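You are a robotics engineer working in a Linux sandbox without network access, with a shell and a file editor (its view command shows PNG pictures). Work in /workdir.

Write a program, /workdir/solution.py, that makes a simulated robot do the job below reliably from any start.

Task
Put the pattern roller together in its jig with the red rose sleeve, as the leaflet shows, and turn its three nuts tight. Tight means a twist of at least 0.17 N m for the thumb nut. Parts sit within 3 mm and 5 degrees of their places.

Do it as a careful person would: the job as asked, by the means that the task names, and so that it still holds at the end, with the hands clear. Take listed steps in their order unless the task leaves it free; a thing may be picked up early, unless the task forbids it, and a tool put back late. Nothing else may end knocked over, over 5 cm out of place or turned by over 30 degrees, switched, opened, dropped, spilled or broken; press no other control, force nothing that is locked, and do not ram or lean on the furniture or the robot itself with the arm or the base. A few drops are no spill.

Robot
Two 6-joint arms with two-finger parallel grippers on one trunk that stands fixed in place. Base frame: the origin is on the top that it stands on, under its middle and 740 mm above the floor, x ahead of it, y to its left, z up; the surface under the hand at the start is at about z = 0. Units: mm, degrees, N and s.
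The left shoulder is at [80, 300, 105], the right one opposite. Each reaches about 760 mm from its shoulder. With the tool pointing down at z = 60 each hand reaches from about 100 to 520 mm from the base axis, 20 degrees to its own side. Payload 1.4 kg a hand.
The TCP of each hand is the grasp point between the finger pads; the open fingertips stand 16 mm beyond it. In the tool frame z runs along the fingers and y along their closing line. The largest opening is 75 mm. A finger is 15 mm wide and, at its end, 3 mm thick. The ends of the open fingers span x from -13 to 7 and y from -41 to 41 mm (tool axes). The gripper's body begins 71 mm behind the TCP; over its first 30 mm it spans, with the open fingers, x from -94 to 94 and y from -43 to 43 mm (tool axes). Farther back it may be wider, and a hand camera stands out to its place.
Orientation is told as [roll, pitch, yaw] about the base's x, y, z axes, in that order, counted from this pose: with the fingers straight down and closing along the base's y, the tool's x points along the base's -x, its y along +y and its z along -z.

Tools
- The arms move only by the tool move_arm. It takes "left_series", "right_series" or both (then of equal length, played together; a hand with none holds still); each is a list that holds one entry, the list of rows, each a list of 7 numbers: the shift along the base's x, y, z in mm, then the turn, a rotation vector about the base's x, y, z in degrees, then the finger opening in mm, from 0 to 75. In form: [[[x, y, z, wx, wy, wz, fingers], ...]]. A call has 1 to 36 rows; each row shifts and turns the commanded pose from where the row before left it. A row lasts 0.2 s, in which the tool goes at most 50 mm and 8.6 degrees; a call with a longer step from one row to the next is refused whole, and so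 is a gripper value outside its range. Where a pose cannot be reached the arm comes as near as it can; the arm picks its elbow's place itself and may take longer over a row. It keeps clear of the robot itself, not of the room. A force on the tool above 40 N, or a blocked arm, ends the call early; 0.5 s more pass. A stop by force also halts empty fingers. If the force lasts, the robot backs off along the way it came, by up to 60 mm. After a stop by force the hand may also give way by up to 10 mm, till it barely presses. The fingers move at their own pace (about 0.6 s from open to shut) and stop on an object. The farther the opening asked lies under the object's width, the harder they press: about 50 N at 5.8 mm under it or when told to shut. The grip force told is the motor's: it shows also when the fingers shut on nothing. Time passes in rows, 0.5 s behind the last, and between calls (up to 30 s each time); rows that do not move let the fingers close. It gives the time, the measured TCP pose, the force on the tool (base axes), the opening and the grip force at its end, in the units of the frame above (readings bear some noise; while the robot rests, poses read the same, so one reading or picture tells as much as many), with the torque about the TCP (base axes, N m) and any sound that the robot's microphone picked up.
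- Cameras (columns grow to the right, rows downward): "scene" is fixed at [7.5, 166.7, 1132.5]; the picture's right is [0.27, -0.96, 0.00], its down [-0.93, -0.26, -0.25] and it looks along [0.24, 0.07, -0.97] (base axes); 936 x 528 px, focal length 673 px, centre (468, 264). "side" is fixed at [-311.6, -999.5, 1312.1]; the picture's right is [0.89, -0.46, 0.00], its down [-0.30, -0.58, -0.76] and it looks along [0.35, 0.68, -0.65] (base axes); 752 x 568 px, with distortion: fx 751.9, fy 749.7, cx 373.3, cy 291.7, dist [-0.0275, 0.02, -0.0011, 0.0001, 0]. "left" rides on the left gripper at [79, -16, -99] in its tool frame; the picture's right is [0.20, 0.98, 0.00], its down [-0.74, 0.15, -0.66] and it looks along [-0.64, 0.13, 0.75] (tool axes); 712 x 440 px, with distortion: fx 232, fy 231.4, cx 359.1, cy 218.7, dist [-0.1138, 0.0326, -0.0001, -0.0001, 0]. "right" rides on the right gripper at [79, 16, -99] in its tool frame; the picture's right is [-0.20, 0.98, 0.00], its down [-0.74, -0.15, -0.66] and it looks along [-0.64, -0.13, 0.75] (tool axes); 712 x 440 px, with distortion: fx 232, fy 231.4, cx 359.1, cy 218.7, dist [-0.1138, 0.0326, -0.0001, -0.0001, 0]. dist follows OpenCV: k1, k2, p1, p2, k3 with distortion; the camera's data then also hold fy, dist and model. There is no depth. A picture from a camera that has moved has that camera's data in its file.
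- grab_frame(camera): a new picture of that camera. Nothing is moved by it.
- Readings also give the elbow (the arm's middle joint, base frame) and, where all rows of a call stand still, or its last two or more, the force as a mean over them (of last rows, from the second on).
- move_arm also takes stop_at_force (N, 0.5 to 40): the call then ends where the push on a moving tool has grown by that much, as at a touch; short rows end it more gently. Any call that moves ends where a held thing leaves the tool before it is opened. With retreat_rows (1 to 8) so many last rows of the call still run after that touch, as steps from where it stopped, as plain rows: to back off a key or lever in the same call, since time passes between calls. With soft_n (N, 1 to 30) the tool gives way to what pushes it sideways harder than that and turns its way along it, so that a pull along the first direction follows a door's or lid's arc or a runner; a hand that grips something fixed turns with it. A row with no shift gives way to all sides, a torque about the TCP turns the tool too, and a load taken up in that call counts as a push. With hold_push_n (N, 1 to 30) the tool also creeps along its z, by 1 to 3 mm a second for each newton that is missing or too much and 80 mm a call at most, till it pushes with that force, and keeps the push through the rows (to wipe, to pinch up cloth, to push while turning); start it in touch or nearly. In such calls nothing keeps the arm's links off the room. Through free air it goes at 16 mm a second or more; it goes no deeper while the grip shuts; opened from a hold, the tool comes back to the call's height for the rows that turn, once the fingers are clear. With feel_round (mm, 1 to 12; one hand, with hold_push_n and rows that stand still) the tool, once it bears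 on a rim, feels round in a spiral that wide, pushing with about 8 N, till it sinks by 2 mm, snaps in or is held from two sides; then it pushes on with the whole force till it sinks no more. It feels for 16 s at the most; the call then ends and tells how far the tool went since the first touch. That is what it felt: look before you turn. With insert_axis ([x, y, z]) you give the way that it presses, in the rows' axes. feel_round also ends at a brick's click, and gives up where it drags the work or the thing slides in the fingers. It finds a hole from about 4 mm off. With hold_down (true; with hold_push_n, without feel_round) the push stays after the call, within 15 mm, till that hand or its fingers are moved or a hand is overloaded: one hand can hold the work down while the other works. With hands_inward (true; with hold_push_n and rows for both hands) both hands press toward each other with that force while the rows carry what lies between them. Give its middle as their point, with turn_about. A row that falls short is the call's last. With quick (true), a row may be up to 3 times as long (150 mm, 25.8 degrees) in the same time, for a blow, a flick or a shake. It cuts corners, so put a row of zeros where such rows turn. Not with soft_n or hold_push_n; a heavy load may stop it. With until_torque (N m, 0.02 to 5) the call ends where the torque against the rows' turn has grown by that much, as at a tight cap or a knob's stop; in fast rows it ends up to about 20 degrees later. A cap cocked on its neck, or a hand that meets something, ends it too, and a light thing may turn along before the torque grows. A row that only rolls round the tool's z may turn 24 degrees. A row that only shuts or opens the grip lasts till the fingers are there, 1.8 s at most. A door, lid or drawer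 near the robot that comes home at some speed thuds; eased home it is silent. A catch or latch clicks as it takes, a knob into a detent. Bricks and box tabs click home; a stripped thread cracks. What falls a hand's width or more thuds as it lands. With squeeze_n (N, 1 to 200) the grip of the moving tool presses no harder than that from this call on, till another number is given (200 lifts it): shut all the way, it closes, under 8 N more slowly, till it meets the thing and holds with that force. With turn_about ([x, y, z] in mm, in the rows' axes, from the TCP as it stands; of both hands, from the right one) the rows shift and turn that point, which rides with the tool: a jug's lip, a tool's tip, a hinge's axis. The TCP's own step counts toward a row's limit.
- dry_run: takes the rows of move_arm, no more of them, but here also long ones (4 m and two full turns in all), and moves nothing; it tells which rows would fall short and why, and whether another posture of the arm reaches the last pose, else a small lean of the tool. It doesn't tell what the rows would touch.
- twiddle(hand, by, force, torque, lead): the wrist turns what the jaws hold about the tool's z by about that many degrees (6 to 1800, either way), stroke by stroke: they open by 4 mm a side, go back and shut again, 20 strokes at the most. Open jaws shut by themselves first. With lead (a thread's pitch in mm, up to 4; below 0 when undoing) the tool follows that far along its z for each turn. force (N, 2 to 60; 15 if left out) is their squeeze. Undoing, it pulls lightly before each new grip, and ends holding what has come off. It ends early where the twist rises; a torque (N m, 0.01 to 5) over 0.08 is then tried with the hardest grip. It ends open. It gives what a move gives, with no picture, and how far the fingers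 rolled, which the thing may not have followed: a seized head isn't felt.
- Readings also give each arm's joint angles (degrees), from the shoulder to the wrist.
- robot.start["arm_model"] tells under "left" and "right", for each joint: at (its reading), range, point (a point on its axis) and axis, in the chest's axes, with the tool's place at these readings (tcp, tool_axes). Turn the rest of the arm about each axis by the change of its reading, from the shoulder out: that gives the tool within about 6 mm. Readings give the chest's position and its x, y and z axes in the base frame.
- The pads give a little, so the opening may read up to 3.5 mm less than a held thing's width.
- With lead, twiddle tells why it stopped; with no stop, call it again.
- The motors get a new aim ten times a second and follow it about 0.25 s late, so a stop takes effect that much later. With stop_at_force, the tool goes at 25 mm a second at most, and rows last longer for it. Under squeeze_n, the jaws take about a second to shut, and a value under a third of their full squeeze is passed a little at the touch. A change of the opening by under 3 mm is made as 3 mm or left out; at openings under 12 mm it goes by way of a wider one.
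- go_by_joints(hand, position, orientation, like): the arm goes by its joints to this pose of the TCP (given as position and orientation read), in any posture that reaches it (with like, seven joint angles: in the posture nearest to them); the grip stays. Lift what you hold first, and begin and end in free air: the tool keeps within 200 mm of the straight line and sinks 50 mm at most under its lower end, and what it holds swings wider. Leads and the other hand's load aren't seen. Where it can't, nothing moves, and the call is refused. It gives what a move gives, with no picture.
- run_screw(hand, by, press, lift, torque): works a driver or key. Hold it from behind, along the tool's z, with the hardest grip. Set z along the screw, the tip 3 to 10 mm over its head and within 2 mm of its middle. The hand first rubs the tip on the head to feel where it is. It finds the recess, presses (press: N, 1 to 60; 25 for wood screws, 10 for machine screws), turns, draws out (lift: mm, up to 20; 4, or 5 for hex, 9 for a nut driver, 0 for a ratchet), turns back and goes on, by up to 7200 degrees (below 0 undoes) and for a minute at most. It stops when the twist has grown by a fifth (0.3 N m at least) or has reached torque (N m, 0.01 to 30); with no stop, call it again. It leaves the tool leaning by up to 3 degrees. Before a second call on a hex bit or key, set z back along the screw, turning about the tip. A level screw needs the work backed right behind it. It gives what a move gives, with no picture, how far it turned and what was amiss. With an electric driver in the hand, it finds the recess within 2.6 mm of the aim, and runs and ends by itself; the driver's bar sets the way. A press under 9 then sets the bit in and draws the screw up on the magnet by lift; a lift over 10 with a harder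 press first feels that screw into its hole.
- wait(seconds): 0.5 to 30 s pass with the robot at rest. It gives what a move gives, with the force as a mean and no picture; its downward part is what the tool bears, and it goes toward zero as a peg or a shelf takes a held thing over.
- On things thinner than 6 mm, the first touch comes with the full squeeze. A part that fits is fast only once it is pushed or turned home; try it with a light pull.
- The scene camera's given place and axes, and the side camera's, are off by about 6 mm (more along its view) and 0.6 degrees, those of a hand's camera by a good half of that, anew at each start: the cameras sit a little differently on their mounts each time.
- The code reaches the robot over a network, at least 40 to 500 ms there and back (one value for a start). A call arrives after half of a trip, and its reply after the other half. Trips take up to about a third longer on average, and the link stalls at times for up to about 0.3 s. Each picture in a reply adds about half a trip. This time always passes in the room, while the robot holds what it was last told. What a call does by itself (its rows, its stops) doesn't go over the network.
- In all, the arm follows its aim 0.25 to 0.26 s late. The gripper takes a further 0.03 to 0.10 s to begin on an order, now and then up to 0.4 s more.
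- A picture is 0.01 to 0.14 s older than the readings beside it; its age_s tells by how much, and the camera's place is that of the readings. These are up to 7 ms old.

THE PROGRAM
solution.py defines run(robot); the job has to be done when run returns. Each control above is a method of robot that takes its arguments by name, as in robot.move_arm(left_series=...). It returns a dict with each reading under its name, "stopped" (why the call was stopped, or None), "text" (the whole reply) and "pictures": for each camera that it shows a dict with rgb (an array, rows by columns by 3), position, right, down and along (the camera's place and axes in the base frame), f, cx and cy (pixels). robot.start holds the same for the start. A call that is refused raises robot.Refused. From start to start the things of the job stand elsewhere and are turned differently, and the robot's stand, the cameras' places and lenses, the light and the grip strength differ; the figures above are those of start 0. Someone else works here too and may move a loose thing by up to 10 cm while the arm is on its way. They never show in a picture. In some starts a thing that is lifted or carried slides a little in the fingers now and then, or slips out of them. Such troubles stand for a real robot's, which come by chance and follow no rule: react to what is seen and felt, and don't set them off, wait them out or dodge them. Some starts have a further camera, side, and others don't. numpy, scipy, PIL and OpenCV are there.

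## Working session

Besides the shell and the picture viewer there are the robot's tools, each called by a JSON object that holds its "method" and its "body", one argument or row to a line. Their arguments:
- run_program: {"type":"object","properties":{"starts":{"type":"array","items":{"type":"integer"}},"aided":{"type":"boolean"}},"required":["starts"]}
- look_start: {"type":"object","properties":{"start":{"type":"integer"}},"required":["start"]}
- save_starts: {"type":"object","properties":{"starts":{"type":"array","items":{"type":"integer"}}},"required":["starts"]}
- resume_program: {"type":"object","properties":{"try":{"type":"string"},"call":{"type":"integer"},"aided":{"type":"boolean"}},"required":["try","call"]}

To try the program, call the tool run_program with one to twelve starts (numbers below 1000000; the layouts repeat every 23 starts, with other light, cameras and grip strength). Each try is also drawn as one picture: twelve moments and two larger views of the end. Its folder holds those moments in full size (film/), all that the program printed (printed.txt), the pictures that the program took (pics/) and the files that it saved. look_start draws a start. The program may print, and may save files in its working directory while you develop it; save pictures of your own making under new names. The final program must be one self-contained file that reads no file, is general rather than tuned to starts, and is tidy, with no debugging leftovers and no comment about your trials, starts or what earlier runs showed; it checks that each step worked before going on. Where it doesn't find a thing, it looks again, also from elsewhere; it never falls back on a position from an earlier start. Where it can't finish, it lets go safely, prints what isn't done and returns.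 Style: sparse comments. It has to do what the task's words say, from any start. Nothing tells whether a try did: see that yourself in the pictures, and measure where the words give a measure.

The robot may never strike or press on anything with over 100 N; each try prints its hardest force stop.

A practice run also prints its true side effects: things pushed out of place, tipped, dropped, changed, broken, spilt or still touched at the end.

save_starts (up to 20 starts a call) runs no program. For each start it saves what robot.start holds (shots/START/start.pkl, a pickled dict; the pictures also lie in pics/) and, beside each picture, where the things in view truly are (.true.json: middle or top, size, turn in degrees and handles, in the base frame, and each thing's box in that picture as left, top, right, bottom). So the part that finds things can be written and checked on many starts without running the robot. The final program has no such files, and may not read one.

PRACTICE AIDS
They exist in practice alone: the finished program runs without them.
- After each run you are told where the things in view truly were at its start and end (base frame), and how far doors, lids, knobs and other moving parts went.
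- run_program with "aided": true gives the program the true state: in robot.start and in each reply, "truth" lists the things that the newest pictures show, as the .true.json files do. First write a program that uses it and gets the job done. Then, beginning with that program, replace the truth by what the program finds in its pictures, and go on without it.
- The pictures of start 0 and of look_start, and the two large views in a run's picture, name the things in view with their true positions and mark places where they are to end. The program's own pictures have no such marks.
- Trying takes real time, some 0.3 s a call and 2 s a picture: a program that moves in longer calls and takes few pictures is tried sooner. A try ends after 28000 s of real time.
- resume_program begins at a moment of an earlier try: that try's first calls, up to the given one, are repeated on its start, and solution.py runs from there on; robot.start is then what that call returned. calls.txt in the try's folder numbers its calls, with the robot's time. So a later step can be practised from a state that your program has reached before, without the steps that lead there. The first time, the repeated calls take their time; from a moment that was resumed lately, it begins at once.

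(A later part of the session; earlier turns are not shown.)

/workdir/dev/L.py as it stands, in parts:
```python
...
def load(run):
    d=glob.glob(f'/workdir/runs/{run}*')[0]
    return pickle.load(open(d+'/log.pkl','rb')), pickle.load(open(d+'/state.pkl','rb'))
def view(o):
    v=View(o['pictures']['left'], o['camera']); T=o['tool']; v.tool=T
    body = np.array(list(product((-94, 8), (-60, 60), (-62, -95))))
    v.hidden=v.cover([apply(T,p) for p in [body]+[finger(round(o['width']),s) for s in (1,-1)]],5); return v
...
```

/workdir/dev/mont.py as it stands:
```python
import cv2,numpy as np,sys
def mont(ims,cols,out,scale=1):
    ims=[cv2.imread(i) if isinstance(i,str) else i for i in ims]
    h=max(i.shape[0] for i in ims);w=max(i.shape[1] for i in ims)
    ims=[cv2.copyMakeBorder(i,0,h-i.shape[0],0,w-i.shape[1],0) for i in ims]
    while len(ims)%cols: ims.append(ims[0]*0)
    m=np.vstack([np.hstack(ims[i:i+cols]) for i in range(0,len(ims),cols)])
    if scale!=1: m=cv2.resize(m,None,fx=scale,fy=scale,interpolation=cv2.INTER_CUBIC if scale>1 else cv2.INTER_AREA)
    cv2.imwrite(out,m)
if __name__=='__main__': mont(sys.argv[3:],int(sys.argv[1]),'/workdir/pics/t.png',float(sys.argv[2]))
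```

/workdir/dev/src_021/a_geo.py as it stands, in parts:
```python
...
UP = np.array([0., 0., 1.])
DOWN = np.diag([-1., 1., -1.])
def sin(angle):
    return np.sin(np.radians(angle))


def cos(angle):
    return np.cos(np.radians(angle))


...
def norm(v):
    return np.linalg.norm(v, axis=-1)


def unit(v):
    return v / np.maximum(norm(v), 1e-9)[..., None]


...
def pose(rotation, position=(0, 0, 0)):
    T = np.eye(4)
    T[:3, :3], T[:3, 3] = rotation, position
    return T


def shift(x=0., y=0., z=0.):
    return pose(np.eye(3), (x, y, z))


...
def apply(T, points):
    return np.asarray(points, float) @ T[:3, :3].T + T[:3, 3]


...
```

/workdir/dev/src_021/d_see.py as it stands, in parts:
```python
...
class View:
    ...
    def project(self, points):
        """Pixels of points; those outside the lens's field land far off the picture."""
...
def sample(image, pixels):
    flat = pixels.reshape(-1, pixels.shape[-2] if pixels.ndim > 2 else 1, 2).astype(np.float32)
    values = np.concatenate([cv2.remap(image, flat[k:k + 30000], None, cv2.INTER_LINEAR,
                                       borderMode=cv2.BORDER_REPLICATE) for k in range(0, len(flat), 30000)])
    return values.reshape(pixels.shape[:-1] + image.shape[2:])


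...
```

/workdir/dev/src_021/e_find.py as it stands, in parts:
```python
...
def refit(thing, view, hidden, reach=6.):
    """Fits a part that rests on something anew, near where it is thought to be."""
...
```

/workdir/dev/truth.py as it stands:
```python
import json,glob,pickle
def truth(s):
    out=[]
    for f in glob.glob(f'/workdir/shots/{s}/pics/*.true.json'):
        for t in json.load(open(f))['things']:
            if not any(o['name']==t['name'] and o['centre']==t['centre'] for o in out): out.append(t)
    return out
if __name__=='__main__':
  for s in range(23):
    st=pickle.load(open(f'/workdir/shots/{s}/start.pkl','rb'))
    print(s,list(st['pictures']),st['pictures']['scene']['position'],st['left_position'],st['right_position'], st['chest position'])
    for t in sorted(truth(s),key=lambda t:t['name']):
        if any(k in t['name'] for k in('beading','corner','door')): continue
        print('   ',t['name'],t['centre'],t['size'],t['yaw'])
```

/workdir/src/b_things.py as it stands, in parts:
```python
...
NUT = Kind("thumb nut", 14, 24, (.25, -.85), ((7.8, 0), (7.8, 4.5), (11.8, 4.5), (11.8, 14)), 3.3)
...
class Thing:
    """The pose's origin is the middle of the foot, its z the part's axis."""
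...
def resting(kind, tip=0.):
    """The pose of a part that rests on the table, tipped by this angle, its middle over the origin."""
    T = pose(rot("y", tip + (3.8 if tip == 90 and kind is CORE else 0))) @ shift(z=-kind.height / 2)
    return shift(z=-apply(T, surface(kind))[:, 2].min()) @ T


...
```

```bash
cd /workdir; cp -r src dev/src_022; cat dev/n1.py; echo ------; cat dev/n2.py; echo ------; cat dev/n3.py; echo -----; cat dev/s2.py; echo ----; cat dev/S.py; cat dev/L.py; ls runs | tail -25
```

```text
exec(open('/workdir/dev/L.py').read())
out=[]
for r in sorted(glob.glob('/workdir/runs/022_*')):
    L=pickle.load(open(r+'/log.pkl','rb')); jig=np.array([t for t in L[0]['truth'] if t['name']=='roller frame'][0]['centre'][:2]+[0.])
    for o in L:
        if o.get('tag')!='look' or not o.get('truth') or o['width']>45: continue
        if o.get('held','thumb nut')!='thumb nut': continue
        nuts=[(np.array(t['centre'])-jig,t['yaw'],t['tilt']) for t in o['truth'] if t['name']=='thumb nut']
        if not nuts: continue
        c,yaw,tilt=min(nuts,key=lambda n:norm(n[0]-o['tool'][:3,3]))
        if norm(c-o['tool'][:3,3])>80: continue
        out.append(dict(run=r[-8:],n=o['n'],c=c,yaw=yaw,tilt=tilt,held='held' in o,o={k:o[k] for k in ('pictures','camera','tool','width','things','hold') if k in o}))
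pickle.dump(out,open('/workdir/dev/nuts.pkl','wb'))
for i,x in enumerate(out): print(i,x['run'],x['n'],x['c'],x['tilt'],x['held'],round(norm(x['o']['camera'][:3,3]-x['c'])))
------
exec(open('/workdir/dev/L.py').read())
N=pickle.load(open('/workdir/dev/nuts.pkl','rb'))
ims=[]
def tile(i):
    x=N[i]; v=view(x['o']); im=crop(v,x['c'],30,200,gain=1.2); cv2.putText(im,f"{i} {x['run'][-3:]} t{x['tilt']}",(2,14),0,.45,(255,255,255),1); return im
down=[i for i,x in enumerate(N) if x['tilt']>170]; print([(i,N[i]['held']) for i in down])
hd=[i for i in down if not N[i]['held']][:14]; 
up=[i for i,x in enumerate(N) if x['tilt']<5 and not x['held']][::3][:7]
h1=[i for i in down if N[i]['held'] and N[i]['c'][2]>38][:7]; h2=[i for i,x in enumerate(N) if x['tilt']<5 and x['held'] and x['c'][2]>38][::4][:7]
hd=(hd+[9,13,84]*3)[:14]
mont([tile(i) for i in hd+up+h1+h2],7,'/workdir/pics/t.png')
------
exec(open('/workdir/dev/L.py').read())
N=pickle.load(open('/workdir/dev/nuts.pkl','rb'))
def relief(view,T,lo=5.5,hi=9.6,q=50):
    r=np.arange(lo,hi,.5); a=np.arange(0,360,10.)
    P=np.stack([np.outer(cos(a),r),np.outer(sin(a),r),np.full((len(a),len(r)),14.)],-1)
    px=view.project(apply(T,P)); g=np.log(sample(view.image,px)[...,:2].mean(-1)+20); ok=view.shows(px).all(1)
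    d=np.abs(g[:,2:]-g[:,:-2]).max(1)[ok]; d2=np.abs(g[:,4:]+g[:,:-4]-2*g[:,2:-2]).max(1)[ok]
    return np.percentile(d,[50,75]),np.percentile(d2,[50,75])
R=[]
for i,x in enumerate(N):
    if 5<x['tilt']<170: continue
    v=view(x['o']); c=x['c']
    if x['held'] and c[2]<20: continue
    f=refit(Thing(NUT,shift(c[0],c[1],c[2]-7)),v,v.hidden); g=refit(Thing(NUT,shift(c[0],c[1],c[2]-7)@resting(NUT,180)),v,v.hidden)
    ob=np.degrees(np.arccos(unit(v.camera[:3,3]-c)[2]))
    R.append((x['held'],x['tilt']>90,i,round(ob),round(f.share,2),round(g.share,2),*np.round(np.concatenate(relief(v,f.pose)),2)))
for held in (0,1):
    for down in (0,1):
        A=np.array([r[2:] for r in R if r[0]==held and r[1]==down],float); print('held',held,'down',down,len(A))
        if down and not held: print(A)
        else: print(np.percentile(A[:,1:],[0,10,50,90,100],axis=0))
-----
exec(open('/workdir/dev/S.py').read())
def group(run,n):
    L=pickle.load(open(f'/workdir/runs/{run}/log.pkl','rb')); G=[]
    for o in L[:n+1][::-1]:
        if o.get('tag')!='look': continue
        if o['width']>72 and 'held' not in o and (not G or [p.tobytes() for _,p,_ in o['things']]==[p.tobytes() for _,p,_ in G[0]['things']]): G.append(o)
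        else: break
    return G[::-1]
if __name__=='__main__':
  for run,n,name in (('93',149,'core'),('93',362,'handle'),('102',139,'handle'),('102',256,'nut'),('109',212,'rose'),('98',270,'nut')):
    G=group('022_start'+run,n); V=[view(o) for o in G]; earlier=[Thing(KINDS[k],P,m) for k,P,m in G[0]['things']]
    lines=[]; say=lambda *a: lines.append(' '.join(map(str,a)))
    S=Survey(V,earlier); miss=S.find(list(KIT)); print('==',run,n,len(V),[k.name for k in miss],[t.middle.round() for t in S.things if name in t.kind.name])
    print('\n'.join(l[:230] for l in lines if name in l or (name=='nut' and 'spots' in l))[-1500:])
----
exec(open('/workdir/dev/L.py').read())
def surveys(run):
    """Groups of consecutive looks with the fingers wide open and nothing held, with the truth at that time."""
    L=pickle.load(open(glob.glob(f'/workdir/runs/{run}')[0]+'/log.pkl','rb')); jig=np.array([t for t in L[0]['truth'] if t['name']=='roller frame'][0]['centre'][:2]+[0.])
    out=[]; cur=[]
    for o in L+[dict(tag='look',width=0)]:
        if o.get('tag')!='look': continue
        if o['width']>72 and 'held' not in o: cur.append(o)
        else:
            if len(cur)>=4:
                tr={}
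                for x in cur:
                    for t in x.get('truth',[]):
                        if t['name'] in KINDS: tr[(t['name'],)+tuple(np.round(np.array(t['centre'])/8))]=(KINDS[t['name']],np.array(t['centre'])-jig,t['yaw'],t['tilt'])
                out.append((cur,list(tr.values())))
            cur=[]
    return out
import sys, pickle, glob, types
sys.path.insert(0,'/workdir/dev')
for _f in sorted(glob.glob('/workdir/src/[a-f]_*.py')): exec(compile(open(_f).read(), _f, 'exec'))
from mont import mont
np.set_printoptions(precision=2, suppress=True, linewidth=200)
KINDS = {k.name: k for k in (CORE, SLEEVE, SPARE, FOAM, HANDLE, NUT, PLATE)}
def load(run):
    d=glob.glob(f'/workdir/runs/{run}*')[0]
    return pickle.load(open(d+'/log.pkl','rb')), pickle.load(open(d+'/state.pkl','rb'))
def view(o):
    v=View(o['pictures']['left'], o['camera']); T=o['tool']; v.tool=T
    body = np.array(list(product((-94, 8), (-60, 60), (-62, -95))))
    v.hidden=v.cover([apply(T,p) for p in [body]+[finger(round(o['width']),s) for s in (1,-1)]],5); return v
def crop(v, centre, half, size=400, pts=(), gain=1.1):
    c=np.round(v.project(np.array(centre,float))).astype(int); k=size/(2*half)
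    im=cv2.copyMakeBorder(np.clip(v.image[...,::-1]*gain,0,255).astype('uint8'),600,600,600,600,0)
    c=np.clip(c,-300,1000)
    im=cv2.resize(im[c[1]+600-half:c[1]+600+half,c[0]+600-half:c[0]+600+half],(size,size),interpolation=cv2.INTER_CUBIC)
    for u in pts: cv2.circle(im,tuple((((u-c+half+.5)*k-.5)*4).astype(int)),4,(255,0,255),-1,cv2.LINE_AA,2)
    return im
from truth import truth
def survey(d):
    S=pickle.load(open(d+'/views.pkl','rb')); V=[]
    for im,cam,hid in S['views']:
        v=View(dict(S['pic'],rgb=im),cam); v.hidden=hid; V.append(v)
    T=truth(int(d.split('start')[1])%23); jig=np.array([t for t in T if t['name']=='roller frame'][0]['centre'][:2]+[0])
    things=[(KINDS[t['name']],np.array(t['centre'])-jig,t['yaw'],t['tilt']) for t in T if t['name'] in KINDS and t['name']!='ribbed sleeve']+[(SPARE,np.array([70,270,48.]),0,0)]
    return V,things,S
019_start38
019_start45
020_start0
020_start1
020_start6
021_start48
021_start51
021_start53
021_start54
021_start57
021_start59
021_start62
021_start65
021_start67
021_start68
022_start101
022_start102
022_start104
022_start106
022_start109
022_start92
022_start93
022_start95
022_start96
022_start98
```

```bash
cd /workdir; for d in runs/022_*; do echo "== $d"; grep -E "TROUBLE|REGAINED|LOST|DROPPED|END|blocked" $d/out.txt 2>/dev/null | cut -c1-170; done; ls runs/022_* | head -30
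```

```text
== runs/022_start101
TROUBLE the thumb nut is not where it was # 44 t 102.0 T[ -78. -172.    7.] -50 0 T[  11. -256.    7.] -154 0 T[  36. -154.    7.] 4 0
 DROPPED # 84 t 174.8 real 150 p [  31.4 -136.3  180.6] F [0.3, 0.0, -0.3] M [0.01, -0.01, -0.02] w 0.0 37.9 
TROUBLE dropped # 84 t 174.8 T[ -78. -172.    7.] -50 0 T[  11. -256.    7.] -154 0 T[ 154. -211.    7.] 179 180
TROUBLE no way to grip the thumb nut # 137 t 271.6 T[ -78. -172.    7.] -50 0 T[  11. -256.    7.] -154 0 T[-166. -170.   12.] 68 90
REGAINED thumb nut T[-170. -205.   43.] -5 0 setbacks 3
TROUBLE the arm was stopped on its way # 222 t 405.9 T[ -78. -172.    7.] -50 0 T[  11. -256.    7.] -154 0 T[-174. -176.    7.] -6 0
LOST thumb nut
 DROPPED # 259 t 471.5 real 426 p [ 53.8 -51.2 168.3] F [0.1, -0.3, 1.6] M [0.01, -0.01, 0.04] w 0.0 40.8 
TROUBLE dropped # 259 t 471.5 T[ 75. -60.  18.] -96 90
TROUBLE can't find the side plate # 286 t 535.2 T[ 75. -60.  18.] -96 90
TROUBLE can't find the side plate # 313 t 598.6 T[ 75. -60.  18.] -96 90
TROUBLE can't find the side plate # 340 t 661.8 T[ 75. -60.  18.] -96 90
LOST side plate
END ['wooden core on the frame', 'rose sleeve on the frame', 'foam roller on the frame', 'wooden handle on the frame', 'side plate on the frame', 'thumb nut on the frame'
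== runs/022_start102
 DROPPED # 55 t 98.3 real 90 p [-55.  -34.2 171.3] F [-0.6, -0.4, -0.1] M [0.01, -0.03, -0.01] w 0.0 41.4 
TROUBLE dropped # 55 t 98.3 T[ -92. -220.    7.] -46 0 T[-68. -64.   7.] 34 0 T[ -76. -137.    7.] -73 180
REGAINED thumb nut T[ -74. -139.   42.] -73 180 setbacks 1
 DROPPED # 120 t 199.0 real 183 p [-37.9   6.6 204.3] F [0.4, -1.0, 1.0] M [-0.04, -0.02, 0.01] w 0.0 40.1 
TROUBLE dropped # 120 t 199.0 
TROUBLE can't find the wooden handle # 139 t 235.3 
TROUBLE can't find the wooden handle # 166 t 286.4 
TROUBLE can't find the wooden handle # 193 t 332.8 
LOST wooden handle
 DROPPED # 229 t 391.7 real 377 p [ -87.8 -215.4  180.7] F [1.1, -0.7, -0.2] M [0.01, -0.02, -0.03] w 0.0 37.5 
TROUBLE dropped # 229 t 391.7 
TROUBLE can't find the thumb nut # 256 t 442.2 
TROUBLE can't find the thumb nut # 283 t 496.4 
TROUBLE can't find the thumb nut # 311 t 552.8 
LOST thumb nut
 DROPPED # 352 t 633.5 real 597 p [-150.2 -139.2  286.1] F [0.6, -1.3, 2.8] M [0.0, 0.03, -0.05] w 0.0 40.6 
TROUBLE dropped # 352 t 633.5 
REGAINED wooden core  setbacks 1
END ['wooden core on the frame', 'rose sleeve on the frame', 'foam roller on the frame', 'wooden handle on the frame', 'side plate on the frame', 'thumb nut on the frame'
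== runs/022_start104
TROUBLE the thumb nut is not where it was # 43 t 77.3 T[-101. -223.    7.] -148 0 T[ -41. -140.    7.] 138 0 T[ 67. 116.   7.] -71 0
 DROPPED # 78 t 133.0 real 123 p [ -27.2 -191.2  178.9] F [-1.2, 0.4, -0.7] M [-0.02, 0.0, 0.0] w 0.0 40.6 
TROUBLE dropped # 78 t 133.0 T[ -18. -273.    7.] -131 0 T[ -41. -140.    7.] 138 0 T[ 67. 116.   7.] -71 0
REGAINED thumb nut T[ -20. -272.   43.] -131 0 setbacks 2
 DROPPED # 136 t 225.2 real 208 p [-51.2 287.8 258.2] F [-1.4, -2.4, -1.5] M [-0.01, -0.04, -0.02] w 0.0 0.1 
TROUBLE dropped # 136 t 225.2 T[-45. 241.  26.] 26 90
REGAINED rose sleeve T[-147.  270.  103.] 92 1 setbacks 1
 DROPPED # 220 t 339.9 real 327 p [-206.2  217.1  180.7] F [0.2, -0.1, -0.8] M [0.01, -0.02, 0.01] w 0.0 39.4 
TROUBLE dropped # 220 t 339.9 T[-180.  301.    7.] 100 180 T[ -41. -140.    7.] 138 0 T[ 67. 116.   7.] -71 0
    stop # 242 t 389.1 real 366 p [-183.1  296.3   66.7] F [-0.6, 0.0, 0.0] M [0.0, 0.0, 0.02] w 40.0 0.1 stopped in row 7 (left hand): the arm was blocked (forearm on so
TROUBLE the arm was stopped on its way # 242 t 389.1 T[-180.  301.    7.] 100 180 T[ -41. -140.    7.] 138 0 T[ 67. 116.   7.] -71 0
REGAINED thumb nut T[-180.  300.   42.] 101 180 setbacks 2
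 DROPPED # 305 t 489.1 real 461 p [-166.    70.8  211.6] F [-0.4, -1.0, -0.7] M [-0.02, -0.02, 0.01] w 0.0 43.8 
TROUBLE dropped # 305 t 489.1 T[-191.   88.   50.] 69 0
REGAINED foam roller T[-190.   88.  106.] 69 0 setbacks 1
 DROPPED # 359 t 575.1 real 543 p [  -2.8 -122.9  196.3] F [-0.6, -0.2, 0.7] M [-0.02, 0.0, -0.01] w 0.0 40.3 
TROUBLE dropped # 359 t 575.1 T[  72. -204.    7.] 180 0 T[ -41. -140.    7.] 138 0 T[ 67. 116.   7.] -71 0
REGAINED thumb nut T[  73. -204.   42.] 180 1 setbacks 1
END ['wooden core on the frame', 'rose sleeve on the frame', 'foam roller on the frame', 'wooden handle on the frame', 'side plate on the frame', 'thumb nut on the frame'
== runs/022_start106
 DROPPED # 52 t 109.6 real 96 p [-39.4 -17.3 163. ] F [0.5, 0.4, 0.1] M [0.0, 0.02, 0.06] w 0.0 45.5 
TROUBLE dropped # 52 t 109.6 T[70. 33.  7.] -6 0 T[-104.  -17.    7.] -98 0 T[ 89. -58.   7.] 145 0
REGAINED thumb nut T[-105.  -18.   44.] -99 0 setbacks 1
 DROPPED # 115 t 227.2 real 195 p [  73.4 -186.6  222.9] F [-0.3, -0.4, -0.4] M [-0.02, -0.04, 0.0] w 0.0 45.7 
TROUBLE dropped # 115 t 227.2 T[  78. -181.   18.] -136 0
REGAINED side plate T[  78. -180.   59.] -135 1 setbacks 1
TROUBLE no room to put the side plate down # 146 t 284.7 T[  78. -180.   59.] -135 1
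TROUBLE no room to put the side plate down # 147 t 284.7 T[  78. -180.   59.] -135 1
REGAINED side plate T[  78. -180.   59.] -135 1 setbacks 3
TROUBLE no room to put the side plate down # 148 t 284.7 T[  78. -180.   59.] -135 1
TROUBLE no room to put the side plate down # 149 t 284.7 T[  78. -180.   59.] -135 1
LOST side plate
 DROPPED # 164 t 316.4 real 281 p [-128.   121.   194.6] F [0.3, 0.9, 0.8] M [0.01, -0.02, 0.0] w 0.0 45.6 
TROUBLE dropped # 164 t 316.4 T[70. 33.  7.] -6 0 T[-61. 150.   7.] -37 0 T[ 89. -58.   7.] 145 0
REGAINED thumb nut T[-62. 148.  43.] -37 0 setbacks 1
TROUBLE the rose sleeve is not where it was # 212 t 405.4 T[-83. 257.  48.] 172 0
 DROPPED # 249 t 483.3 real 425 p [-64.8 219.9 255.7] F [-0.5, 0.6, 0.4] M [0.01, 0.0, 0.0] w 0.4 0.1 
TROUBLE dropped # 249 t 483.3 T[-66. 295.  48.] -161 0
REGAINED rose sleeve T[-67. 293. 105.] -161 0 setbacks 2
 DROPPED # 304 t 591.5 real 518 p [ 86.4 -47.3 215.2] F [-0.5, 0.0, -0.6] M [0.0, 0.0, -0.01] w 0.0 41.7 
TROUBLE dropped # 304 t 591.5 T[70. 33.  7.] -6 0 T[-222.  150.    7.] -116 0 T[163. -15.   7.] 77 0
REGAINED thumb nut T[-72. 250.  42.] 136 0 setbacks 1
END ['wooden core on the frame', 'rose sleeve on the frame', 'foam roller on the frame', 'wooden handle on the frame', 'side plate on the frame', 'thumb nut on the frame'
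== runs/022_start109
 DROPPED # 52 t 118.1 real 101 p [ 15.1  63.  185.1] F [-1.3, -1.0, -1.2] M [-0.01, 0.02, 0.03] w 0.0 41.1 
TROUBLE dropped # 52 t 118.1 T[149.  17.   7.] -153 180 T[   2. -176.    7.] 136 0 T[ 63. -63.   7.] 92 0
REGAINED thumb nut T[148.  17.  44.] -153 180 setbacks 1
 DROPPED # 115 t 234.5 real 202 p [  6.4  66.  268.1] F [0.1, 0.0, -1.2] M [-0.02, -0.01, 0.03] w 0.0 2.8 
TROUBLE dropped # 115 t 234.5 
    stop # 175 t 350.0 real 318 p [-197.   287.    67.3] F [0.8, 1.3, -0.3] M [-0.03, 0.01, -0.03] w 48.6 7.2 stopped in row 4 (left hand): the arm was blocked (forearm o
TROUBLE the rose sleeve is not where it was # 185 t 362.7 
TROUBLE can't find the rose sleeve # 212 t 421.4 
TROUBLE can't find the rose sleeve # 239 t 483.2 
LOST rose sleeve
 DROPPED # 317 t 621.6 real 579 p [-102.5   95.5  175.8] F [-0.4, 0.8, -0.5] M [0.03, -0.02, 0.0] w 0.0 41.2 
TROUBLE dropped # 317 t 621.6 T[-31. 149.   7.] 18 180 T[   2. -176.    7.] 136 0 T[ 63. -63.   7.] 92 0
REGAINED thumb nut T[-33. 150.  46.] 18 180 setbacks 1
END ['wooden core on the frame', 'rose sleeve on the frame', 'foam roller on the frame', 'wooden handle on the frame', 'side plate on the frame', 'thumb nut on the frame'
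== runs/022_start92
 DROPPED # 58 t 92.8 real 93 p [ -26.  -144.2  195. ] F [0.6, 0.3, 0.7] M [0.0, -0.04, 0.03] w 0.0 34.3 
TROUBLE dropped # 58 t 92.8 T[  33. -259.    7.] 166 180 T[-133. -131.    7.] -20 0 T[-96. -65.   7.] -64 0
REGAINED thumb nut T[  34. -260.   41.] 166 180 setbacks 1
 DROPPED # 119 t 180.4 real 171 p [  92.7 -167.7  187.7] F [2.3, -0.4, 1.0] M [-0.02, -0.01, 0.0] w 0.0 38.9 
TROUBLE dropped # 119 t 180.4 
REGAINED side plate  setbacks 1
TROUBLE no room to put the side plate down # 153 t 231.6 
TROUBLE no room to put the side plate down # 154 t 231.6 
REGAINED side plate  setbacks 3
TROUBLE no room to put the side plate down # 155 t 231.6 
TROUBLE no room to put the side plate down # 156 t 231.6 
LOST side plate
TROUBLE the side plate is not where it was # 164 t 239.9 
 DROPPED # 200 t 301.6 real 290 p [ -73.5 -139.6  130.6] F [0.1, 0.2, -0.2] M [0.0, -0.02, 0.01] w 0.0 38.4 
TROUBLE dropped # 200 t 301.6 
REGAINED thumb nut  setbacks 2
 DROPPED # 258 t 392.9 real 375 p [  0.8 -67.3 244.4] F [1.0, -0.8, 1.9] M [-0.01, 0.01, 0.03] w 0.0 31.1 
TROUBLE dropped # 258 t 392.9 
    stop # 293 t 453.6 real 434 p [-129.6  176.4  119.1] F [-1.1, -0.6, 4.6] M [0.0, -0.04, 0.01] w 28.2 50.3 stopped in row 36 (left hand): the arm was blocked (forearm 
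TROUBLE the arm was stopped on its way # 293 t 453.6 
    stop # 295 t 455.2 real 437 p [-128.6  176.7  121.1] F [-2.3, -0.4, 6.2] M [0.05, -0.06, 0.06] w 28.2 49.6 stopped in row 4 (left hand): the arm was blocked (forearm 
TROUBLE the arm was stopped on its way # 295 t 455.2 
REGAINED wooden handle  setbacks 3
    stop # 297 t 456.9 real 439 p [-127.8  175.8  119.1] F [-3.1, -0.5, 5.1] M [0.09, -0.09, 0.0] w 28.2 50.1 stopped in row 4 (left hand): the arm was blocked (forearm o
TROUBLE the arm was stopped on its way # 297 t 456.9 
    stop # 299 t 458.4 real 442 p [-126.4  176.2  118.2] F [-1.6, 0.6, 4.2] M [0.09, -0.1, -0.01] w 28.2 49.8 stopped in row 4 (left hand): the arm was blocked (forearm o
TROUBLE the arm was stopped on its way # 299 t 458.4 
LOST wooden handle
TROUBLE no free way for the arm # 301 t 460.0 
TROUBLE no free way for the arm # 302 t 461.7 
TROUBLE no free way for the arm # 303 t 463.8 
TROUBLE no free way for the arm # 304 t 465.8 
TROUBLE no free way for the arm # 305 t 469.1 
LOST thumb nut
END ['wooden core on the frame', 'rose sleeve on the frame', 'foam roller on the frame', 'wooden handle on the frame', 'side plate on the frame', 'thumb nut on the frame'
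== runs/022_start93
 DROPPED # 60 t 113.4 real 97 p [ -31.2 -159.5  196.3] F [0.6, -1.0, -0.4] M [0.02, -0.01, 0.02] w 0.0 44.4 
TROUBLE dropped # 60 t 113.4 T[ -82. -107.    7.] 33 0 T[-205. -197.    7.] -113 0 T[  54. -273.    7.] -29 180
REGAINED thumb nut T[  54. -273.   43.] -29 180 setbacks 1
 DROPPED # 130 t 237.2 real 207 p [ 32.1  92.9 246.2] F [0.8, 1.1, 0.1] M [-0.02, 0.0, -0.01] w 0.0 35.1 
TROUBLE dropped # 130 t 237.2 
TROUBLE can't find the wooden core # 149 t 279.9 
TROUBLE can't find the wooden core # 168 t 319.7 
TROUBLE can't find the wooden core # 188 t 365.4 
LOST wooden core
TROUBLE the thumb nut is not where it was # 215 t 415.4 T[ -82. -107.    7.] 33 0 T[-205. -197.    7.] -113 0 T[-66. 259.   7.] -54 180
 DROPPED # 254 t 491.7 real 427 p [-78.7 250.4 178.4] F [0.9, 1.6, 1.0] M [-0.01, -0.04, 0.02] w 0.0 41.1 
TROUBLE dropped # 254 t 491.7 T[ -82. -107.    7.] 33 0 T[-205. -197.    7.] -113 0 T[-43. 299.   7.] -14 0
    stop # 277 t 550.2 real 479 p [-44.7 295.1  72.4] F [-1.1, -1.7, -0.1] M [-0.03, 0.02, -0.02] w 40.0 0.1 stopped in row 32 (left hand): the arm was blocked; the comma
TROUBLE the arm was stopped on its way # 277 t 550.2 T[ -82. -107.    7.] 33 0 T[-205. -197.    7.] -113 0 T[-43. 299.   7.] -14 0
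    stop # 298 t 602.7 real 523 p [-41.9 297.5 105.2] F [-0.3, -2.5, 0.8] M [-0.01, 0.03, 0.03] w 40.0 0.0 stopped in row 33 (left hand): the arm was blocked; the command
TROUBLE the arm was stopped on its way # 298 t 602.7 T[ -82. -107.    7.] 33 0 T[-205. -197.    7.] -113 0 T[-43. 299.   7.] -14 0
LOST thumb nut
 DROPPED # 335 t 678.3 real 582 p [-11.3 -55.  235.5] F [-0.1, 0.1, -0.4] M [0.0, 0.0, -0.02] w 0.0 44.7 
TROUBLE dropped # 335 t 678.3 T[-112.    7.   15.] -81 90
TROUBLE can't find the wooden handle # 362 t 741.4 T[-112.    7.   15.] -81 90
TROUBLE no way to grip the wooden handle # 381 t 780.0 T[-112.    7.   15.] -81 90
TROUBLE can't find the wooden handle # 408 t 848.2 T[-112.    7.   15.] -81 90
LOST wooden handle
END ['wooden core on the frame', 'rose sleeve on the frame', 'foam roller on the frame', 'wooden handle on the frame', 'side plate on the frame', 'thumb nut on the frame'
== runs/022_start95
 DROPPED # 109 t 111.9 real 108 p [ -10.7 -146.5  192.7] F [0.7, 0.8, 1.5] M [0.0, 0.03, -0.01] w 0.0 41.6 
TROUBLE dropped # 109 t 111.9 T[-175. -120.    7.] 141 0 T[ -18. -260.    7.] 167 0 T[  84. -232.    7.] -130 180
REGAINED thumb nut T[  84. -233.   44.] -131 180 setbacks 1
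TROUBLE no room to put the thumb nut down # 144 t 173.9 T[-175. -120.    7.] 141 0 T[ -18. -260.    7.] 167 0 T[  84. -233.   44.] -131 180
TROUBLE no room to put the thumb nut down # 145 t 173.9 T[-175. -120.    7.] 141 0 T[ -18. -260.    7.] 167 0 T[  84. -233.   44.] -131 180
REGAINED thumb nut T[  84. -233.   44.] -131 180 setbacks 3
TROUBLE no room to put the thumb nut down # 146 t 173.9 T[-175. -120.    7.] 141 0 T[ -18. -260.    7.] 167 0 T[  84. -233.   44.] -131 180
TROUBLE no room to put the thumb nut down # 147 t 173.9 T[-175. -120.    7.] 141 0 T[ -18. -260.    7.] 167 0 T[  84. -233.   44.] -131 180
LOST thumb nut
 DROPPED # 167 t 208.0 real 197 p [-44.2  66.3 271.1] F [-0.1, -0.6, 0.0] M [0.03, -0.03, 0.02] w 0.0 0.0 
TROUBLE dropped # 167 t 208.0 T[-75. 178.  26.] 12 90
REGAINED rose sleeve T[-158.  227.  102.] -99 180 setbacks 1
 DROPPED # 268 t 357.8 real 344 p [  -9.4 -160.4  195.2] F [-1.2, -0.1, -1.0] M [-0.01, 0.0, -0.02] w 0.0 43.0 
TROUBLE dropped # 268 t 357.8 
REGAINED thumb nut  setbacks 1
 DROPPED # 323 t 449.1 real 427 p [  96.1 -163.6  189.5] F [1.3, -0.6, 0.9] M [0.02, -0.02, -0.04] w 0.0 45.0 
TROUBLE dropped # 323 t 449.1 
REGAINED side plate  setbacks 1
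TROUBLE no room to put the side plate down # 358 t 506.3 
TROUBLE no room to put the side plate down # 359 t 506.3 
REGAINED side plate  setbacks 3
TROUBLE no room to put the side plate down # 360 t 506.3 
TROUBLE no room to put the side plate down # 361 t 506.3 
LOST side plate
TROUBLE no free way for the arm # 376 t 514.3 
TROUBLE no free way for the arm # 377 t 517.3 
TROUBLE no free way for the arm # 378 t 520.1 
TROUBLE no free way for the arm # 379 t 522.7 
TROUBLE no free way for the arm # 380 t 525.3 
LOST thumb nut
END ['wooden core on the frame', 'rose sleeve on the frame', 'foam roller on the frame', 'wooden handle on the frame', 'side plate on the frame', 'thumb nut on the frame'
== runs/022_start96
 DROPPED # 64 t 95.0 real 91 p [ -70.6 -184.3  120.4] F [-0.5, 0.8, 0.8] M [-0.03, -0.02, -0.02] w 0.0 43.8 
TROUBLE dropped # 64 t 95.0 T[ -29. -133.    7.] -102 0 T[ -97. -182.    7.] 26 0 T[124.  10.   7.] 106 0
REGAINED thumb nut T[ -97. -182.   44.] 26 0 setbacks 1
 DROPPED # 124 t 182.7 real 170 p [-49.9  55.9 254.4] F [-0.1, -1.2, 0.0] M [0.01, 0.0, 0.0] w 0.0 43.5 
TROUBLE dropped # 124 t 182.7 T[-111.   96.   19.] -164 94
    stop # 186 t 292.8 real 275 p [-67.4 249.  132.6] F [0.6, 1.5, -0.8] M [-0.04, -0.03, 0.0] w 30.0 56.8 stopped in row 19 (left hand): the arm was blocked; the command
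TROUBLE the arm was stopped on its way # 186 t 292.8 T[-66. 250. 124.] 31 26
    stop # 188 t 293.9 real 278 p [-66.3 247.8 133.2] F [1.4, -0.9, -0.5] M [0.01, 0.0, -0.01] w 30.0 57.2 stopped in row 2 (left hand): the arm was blocked; the commande
TROUBLE the arm was stopped on its way # 188 t 293.9 T[-65. 249. 125.] 31 25
REGAINED wooden core T[-65. 249. 125.] 31 25 setbacks 3
    stop # 190 t 295.2 real 281 p [-64.5 245.9 134.4] F [0.9, -3.3, -0.6] M [-0.04, -0.03, 0.04] w 30.0 57.0 stopped in row 3 (left hand): the arm was blocked; the comman
TROUBLE the arm was stopped on its way # 190 t 295.2 T[-63. 247. 126.] 31 23
    stop # 192 t 296.3 real 284 p [-64.2 244.6 134.3] F [0.9, -5.3, -1.7] M [-0.04, 0.0, 0.03] w 30.0 57.2 stopped in row 2 (left hand): the arm was blocked (forearm on s
TROUBLE the arm was stopped on its way # 192 t 296.3 T[-62. 246. 126.] 31 22
LOST wooden core
TROUBLE no free way for the arm # 194 t 297.8 T[ -29. -133.    7.] -102 0 T[ -22. -201.    7.] 36 0 T[124.  10.   7.] 106 0
TROUBLE no free way for the arm # 195 t 299.7 T[ -29. -133.    7.] -102 0 T[ -22. -201.    7.] 36 0 T[124.  10.   7.] 106 0
TROUBLE no free way for the arm # 196 t 301.5 T[ -29. -133.    7.] -102 0 T[ -22. -201.    7.] 36 0 T[124.  10.   7.] 106 0
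TROUBLE no free way for the arm # 197 t 303.3 T[ -29. -133.    7.] -102 0 T[ -22. -201.    7.] 36 0 T[124.  10.   7.] 106 0
LOST thumb nut
 DROPPED # 233 t 359.6 real 347 p [  86.6 -186.9  223. ] F [0.1, 1.2, -0.3] M [0.01, -0.04, -0.01] w 0.0 43.5 
TROUBLE dropped # 233 t 359.6 T[  87. -163.   18.] -98 0
REGAINED side plate T[  86. -163.   60.] -99 1 setbacks 1
TROUBLE no room to put the side plate down # 267 t 411.2 T[  86. -163.   60.] -99 1
TROUBLE no room to put the side plate down # 268 t 411.2 T[  86. -163.   60.] -99 1
REGAINED side plate T[  86. -163.   60.] -99 1 setbacks 3
TROUBLE no room to put the side plate down # 269 t 411.2 T[  86. -163.   60.] -99 1
TROUBLE no room to put the side plate down # 270 t 411.2 T[  86. -163.   60.] -99 1
LOST side plate
 DROPPED # 288 t 434.1 real 420 p [  -6.6 -150.9  173.5] F [1.1, 0.2, -0.5] M [0.01, -0.01, 0.0] w 0.0 38.9 
TROUBLE dropped # 288 t 434.1 T[ -29. -133.    7.] -102 0 T[  37. -223.    7.] 42 0 T[124.  10.   7.] 106 0
REGAINED thumb nut T[  39. -222.   44.] 43 1 setbacks 1
END ['wooden core on the frame', 'rose sleeve on the frame', 'foam roller on the frame', 'wooden handle on the frame', 'side plate on the frame', 'thumb nut on the frame'
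== runs/022_start98
 DROPPED # 51 t 103.8 real 95 p [-87.8 -88.7 195.2] F [-1.1, 0.7, -1.0] M [-0.02, -0.02, -0.03] w 0.0 44.1 
TROUBLE dropped # 51 t 103.8 T[ 106. -235.    7.] 126 0 T[  44. -300.   12.] -37 90 T[ -70. -144.    7.] 44 0
TROUBLE can't find the thumb nut # 78 t 162.0 T[ 106. -235.    7.] 126 0 T[  44. -300.   12.] -37 90 T[ -70. -144.    7.] 44 0
TROUBLE can't find the thumb nut # 105 t 224.4 T[ 106. -235.    7.] 126 0 T[  44. -300.   12.] -37 90 T[ -70. -144.    7.] 44 0
TROUBLE can't find the thumb nut # 132 t 277.0 T[ 106. -235.    7.] 126 0 T[  44. -300.   12.] -37 90 T[ -70. -144.    7.] 44 0
LOST thumb nut
 DROPPED # 174 t 358.9 real 335 p [-61.5 115.2 217.3] F [-0.2, -0.2, 0.4] M [0.02, 0.0, 0.0] w 0.0 14.3 
TROUBLE dropped # 174 t 358.9 T[-100.  134.   48.] -113 0
REGAINED rose sleeve T[-100.  135.  105.] -113 0 setbacks 1
 DROPPED # 242 t 473.5 real 437 p [ -82.1 -147.6  182. ] F [0.2, 0.1, 1.1] M [-0.06, 0.01, 0.03] w 0.0 44.4 
TROUBLE dropped # 242 t 473.5 T[ 106. -235.    7.] 126 0 T[  44. -300.   12.] -37 90 T[ -23. -204.    7.] 50 0
TROUBLE can't find the thumb nut # 270 t 522.6 T[ 106. -235.    7.] 126 0 T[  44. -300.   12.] -37 90 T[ -23. -204.    7.] 50 0
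REGAINED thumb nut T[ -23. -202.   41.] 50 1 setbacks 2
 DROPPED # 334 t 640.7 real 590 p [ 12.9  22.3 260.4] F [-0.4, 0.3, -0.1] M [-0.01, -0.02, 0.0] w 0.0 44.2 
TROUBLE dropped # 334 t 640.7 T[141. 151.  24.] 78 90
REGAINED foam roller T[ 79. 176. 107.] 51 179 setbacks 1
END ['wooden core on the frame', 'rose sleeve on the frame', 'foam roller on the frame', 'wooden handle on the frame', 'side plate on the frame', 'thumb nut on the frame'
runs/022_start101:
calls.txt
film
film.png
log.pkl
out.txt
pics
printed.txt
solution.py
state.pkl

runs/022_start102:
calls.txt
film
film.png
log.pkl
out.txt
pics
printed.txt
solution.py
state.pkl

runs/022_start104:
calls.txt
film
film.png
log.pkl
out.txt
pics
printed.txt
```

```bash
cd /workdir/dev; cat > n4.py <<'E'
exec(open('/workdir/dev/L.py').read())
say=lambda *a:None
N=pickle.load(open('/workdir/dev/nuts.pkl','rb'))
def relief(view, T):
    angles, radii = np.arange(0., 360, 10), np.arange(5.5, 9.6, .5)
    pixels = view.project(apply(T, np.stack([np.outer(cos(angles), radii), np.outer(sin(angles), radii), np.full((36, 9), 14.)], -1)))
    light = np.log(sample(view.image, pixels)[..., :2].mean(-1) + 20)
    return np.median(np.abs(light[:, 4:] + light[:, :-4] - 2 * light[:, 2:-2]).max(1))
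R=[]
for i,x in enumerate(N):
    if 5<x['tilt']<170 or x['held']: continue
    v=view(x['o']); c=x['c']+[1.5,-1,0]
    if c[2]>12: continue
    f=refit(Thing(NUT,shift(c[0],c[1],c[2]-7)),v,v.hidden); m=Thing(NUT,f.pose).middle
    g=refit(Thing(NUT,shift(m[0],m[1])@resting(NUT,180)),v,v.hidden,4.5)
    ob=np.degrees(np.arccos(unit(v.camera[:3,3]-c)[2]))
    R.append((x['tilt']>90,i,round(ob),norm(v.camera[:3,3]-c),f.share,g.share,f.share-g.share,relief(v,f.pose),relief(v,g.pose@pose(DOWN,14*UP)),f.total))
R=np.array(R,float); print(R[R[:,0]==1][:,1:]); U=R[R[:,0]==0]; print(len(U)); print(U[np.argsort(U[:,6])][:12,1:]); print(U[np.argsort(-U[:,7])][:6,1:])
E
python3 n4.py
```

```text
[[  4.    45.   164.75   0.7    0.8   -0.1    0.18   0.21  96.  ]
 [  5.    65.   148.69   0.41   0.87  -0.47   0.22   0.1  106.  ]
 [ 23.    29.   170.3    0.87   0.84   0.03   0.25   0.23  85.  ]
 [ 38.    28.   170.73   0.8    0.84  -0.04   0.31   0.26  85.  ]
 [ 42.    29.   172.26   0.78   0.8   -0.02   0.23   0.14  85.  ]
 [ 77.    26.   157.69   0.78   0.81  -0.03   0.35   0.42  85.  ]
 [ 91.    27.   160.25   0.76   0.68   0.09   0.29   0.16  85.  ]
 [ 98.    29.   167.64   0.87   0.77   0.1    0.22   0.22  85.  ]
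 [105.    26.   168.96   0.73   0.73  -0.     0.33   0.36  85.  ]
 [109.    37.   191.15   0.68   0.92  -0.25   0.18   0.09  37.  ]
 [110.    28.   170.74   0.86   0.76   0.1    0.22   0.21  85.  ]
 [116.    27.   171.46   0.85   0.83   0.02   0.32   0.3   85.  ]]
28
[[137.    29.   174.54   0.73   0.53   0.2    0.04   0.13  85.  ]
 [ 56.    32.   168.54   0.98   0.65   0.32   0.08   0.14  85.  ]
 [102.    28.   172.11   0.85   0.52   0.33   0.05   0.07  85.  ]
 [  1.    29.   170.93   0.94   0.61   0.33   0.03   0.04  85.  ]
 [ 35.    28.   171.03   0.95   0.61   0.34   0.02   0.11  86.  ]
 [ 70.    32.   168.29   0.89   0.54   0.35   0.07   0.07  85.  ]
 [ 95.    29.   167.25   0.95   0.6    0.35   0.04   0.06  85.  ]
 [140.    30.   175.55   0.91   0.54   0.36   0.04   0.06  85.  ]
 [143.    29.   174.7    0.86   0.5    0.36   0.03   0.09  85.  ]
 [ 88.    30.   163.84   0.88   0.51   0.37   0.03   0.15  85.  ]
 [126.    30.   173.74   0.98   0.6    0.38   0.06   0.08  86.  ]
 [ 66.    46.   168.97   0.95   0.57   0.38   0.05   0.2   98.  ]]
[[ 56.    32.   168.54   0.98   0.65   0.32   0.08   0.14  85.  ]
 [ 70.    32.   168.29   0.89   0.54   0.35   0.07   0.07  85.  ]
 [ 74.    28.   161.06   0.89   0.5    0.4    0.07   0.07  85.  ]
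 [133.    30.   175.52   0.92   0.48   0.43   0.06   0.06  86.  ]
 [126.    30.   173.74   0.98   0.6    0.38   0.06   0.08  86.  ]
 [123.    30.   173.67   0.95   0.41   0.54   0.05   0.1   86.  ]]
```

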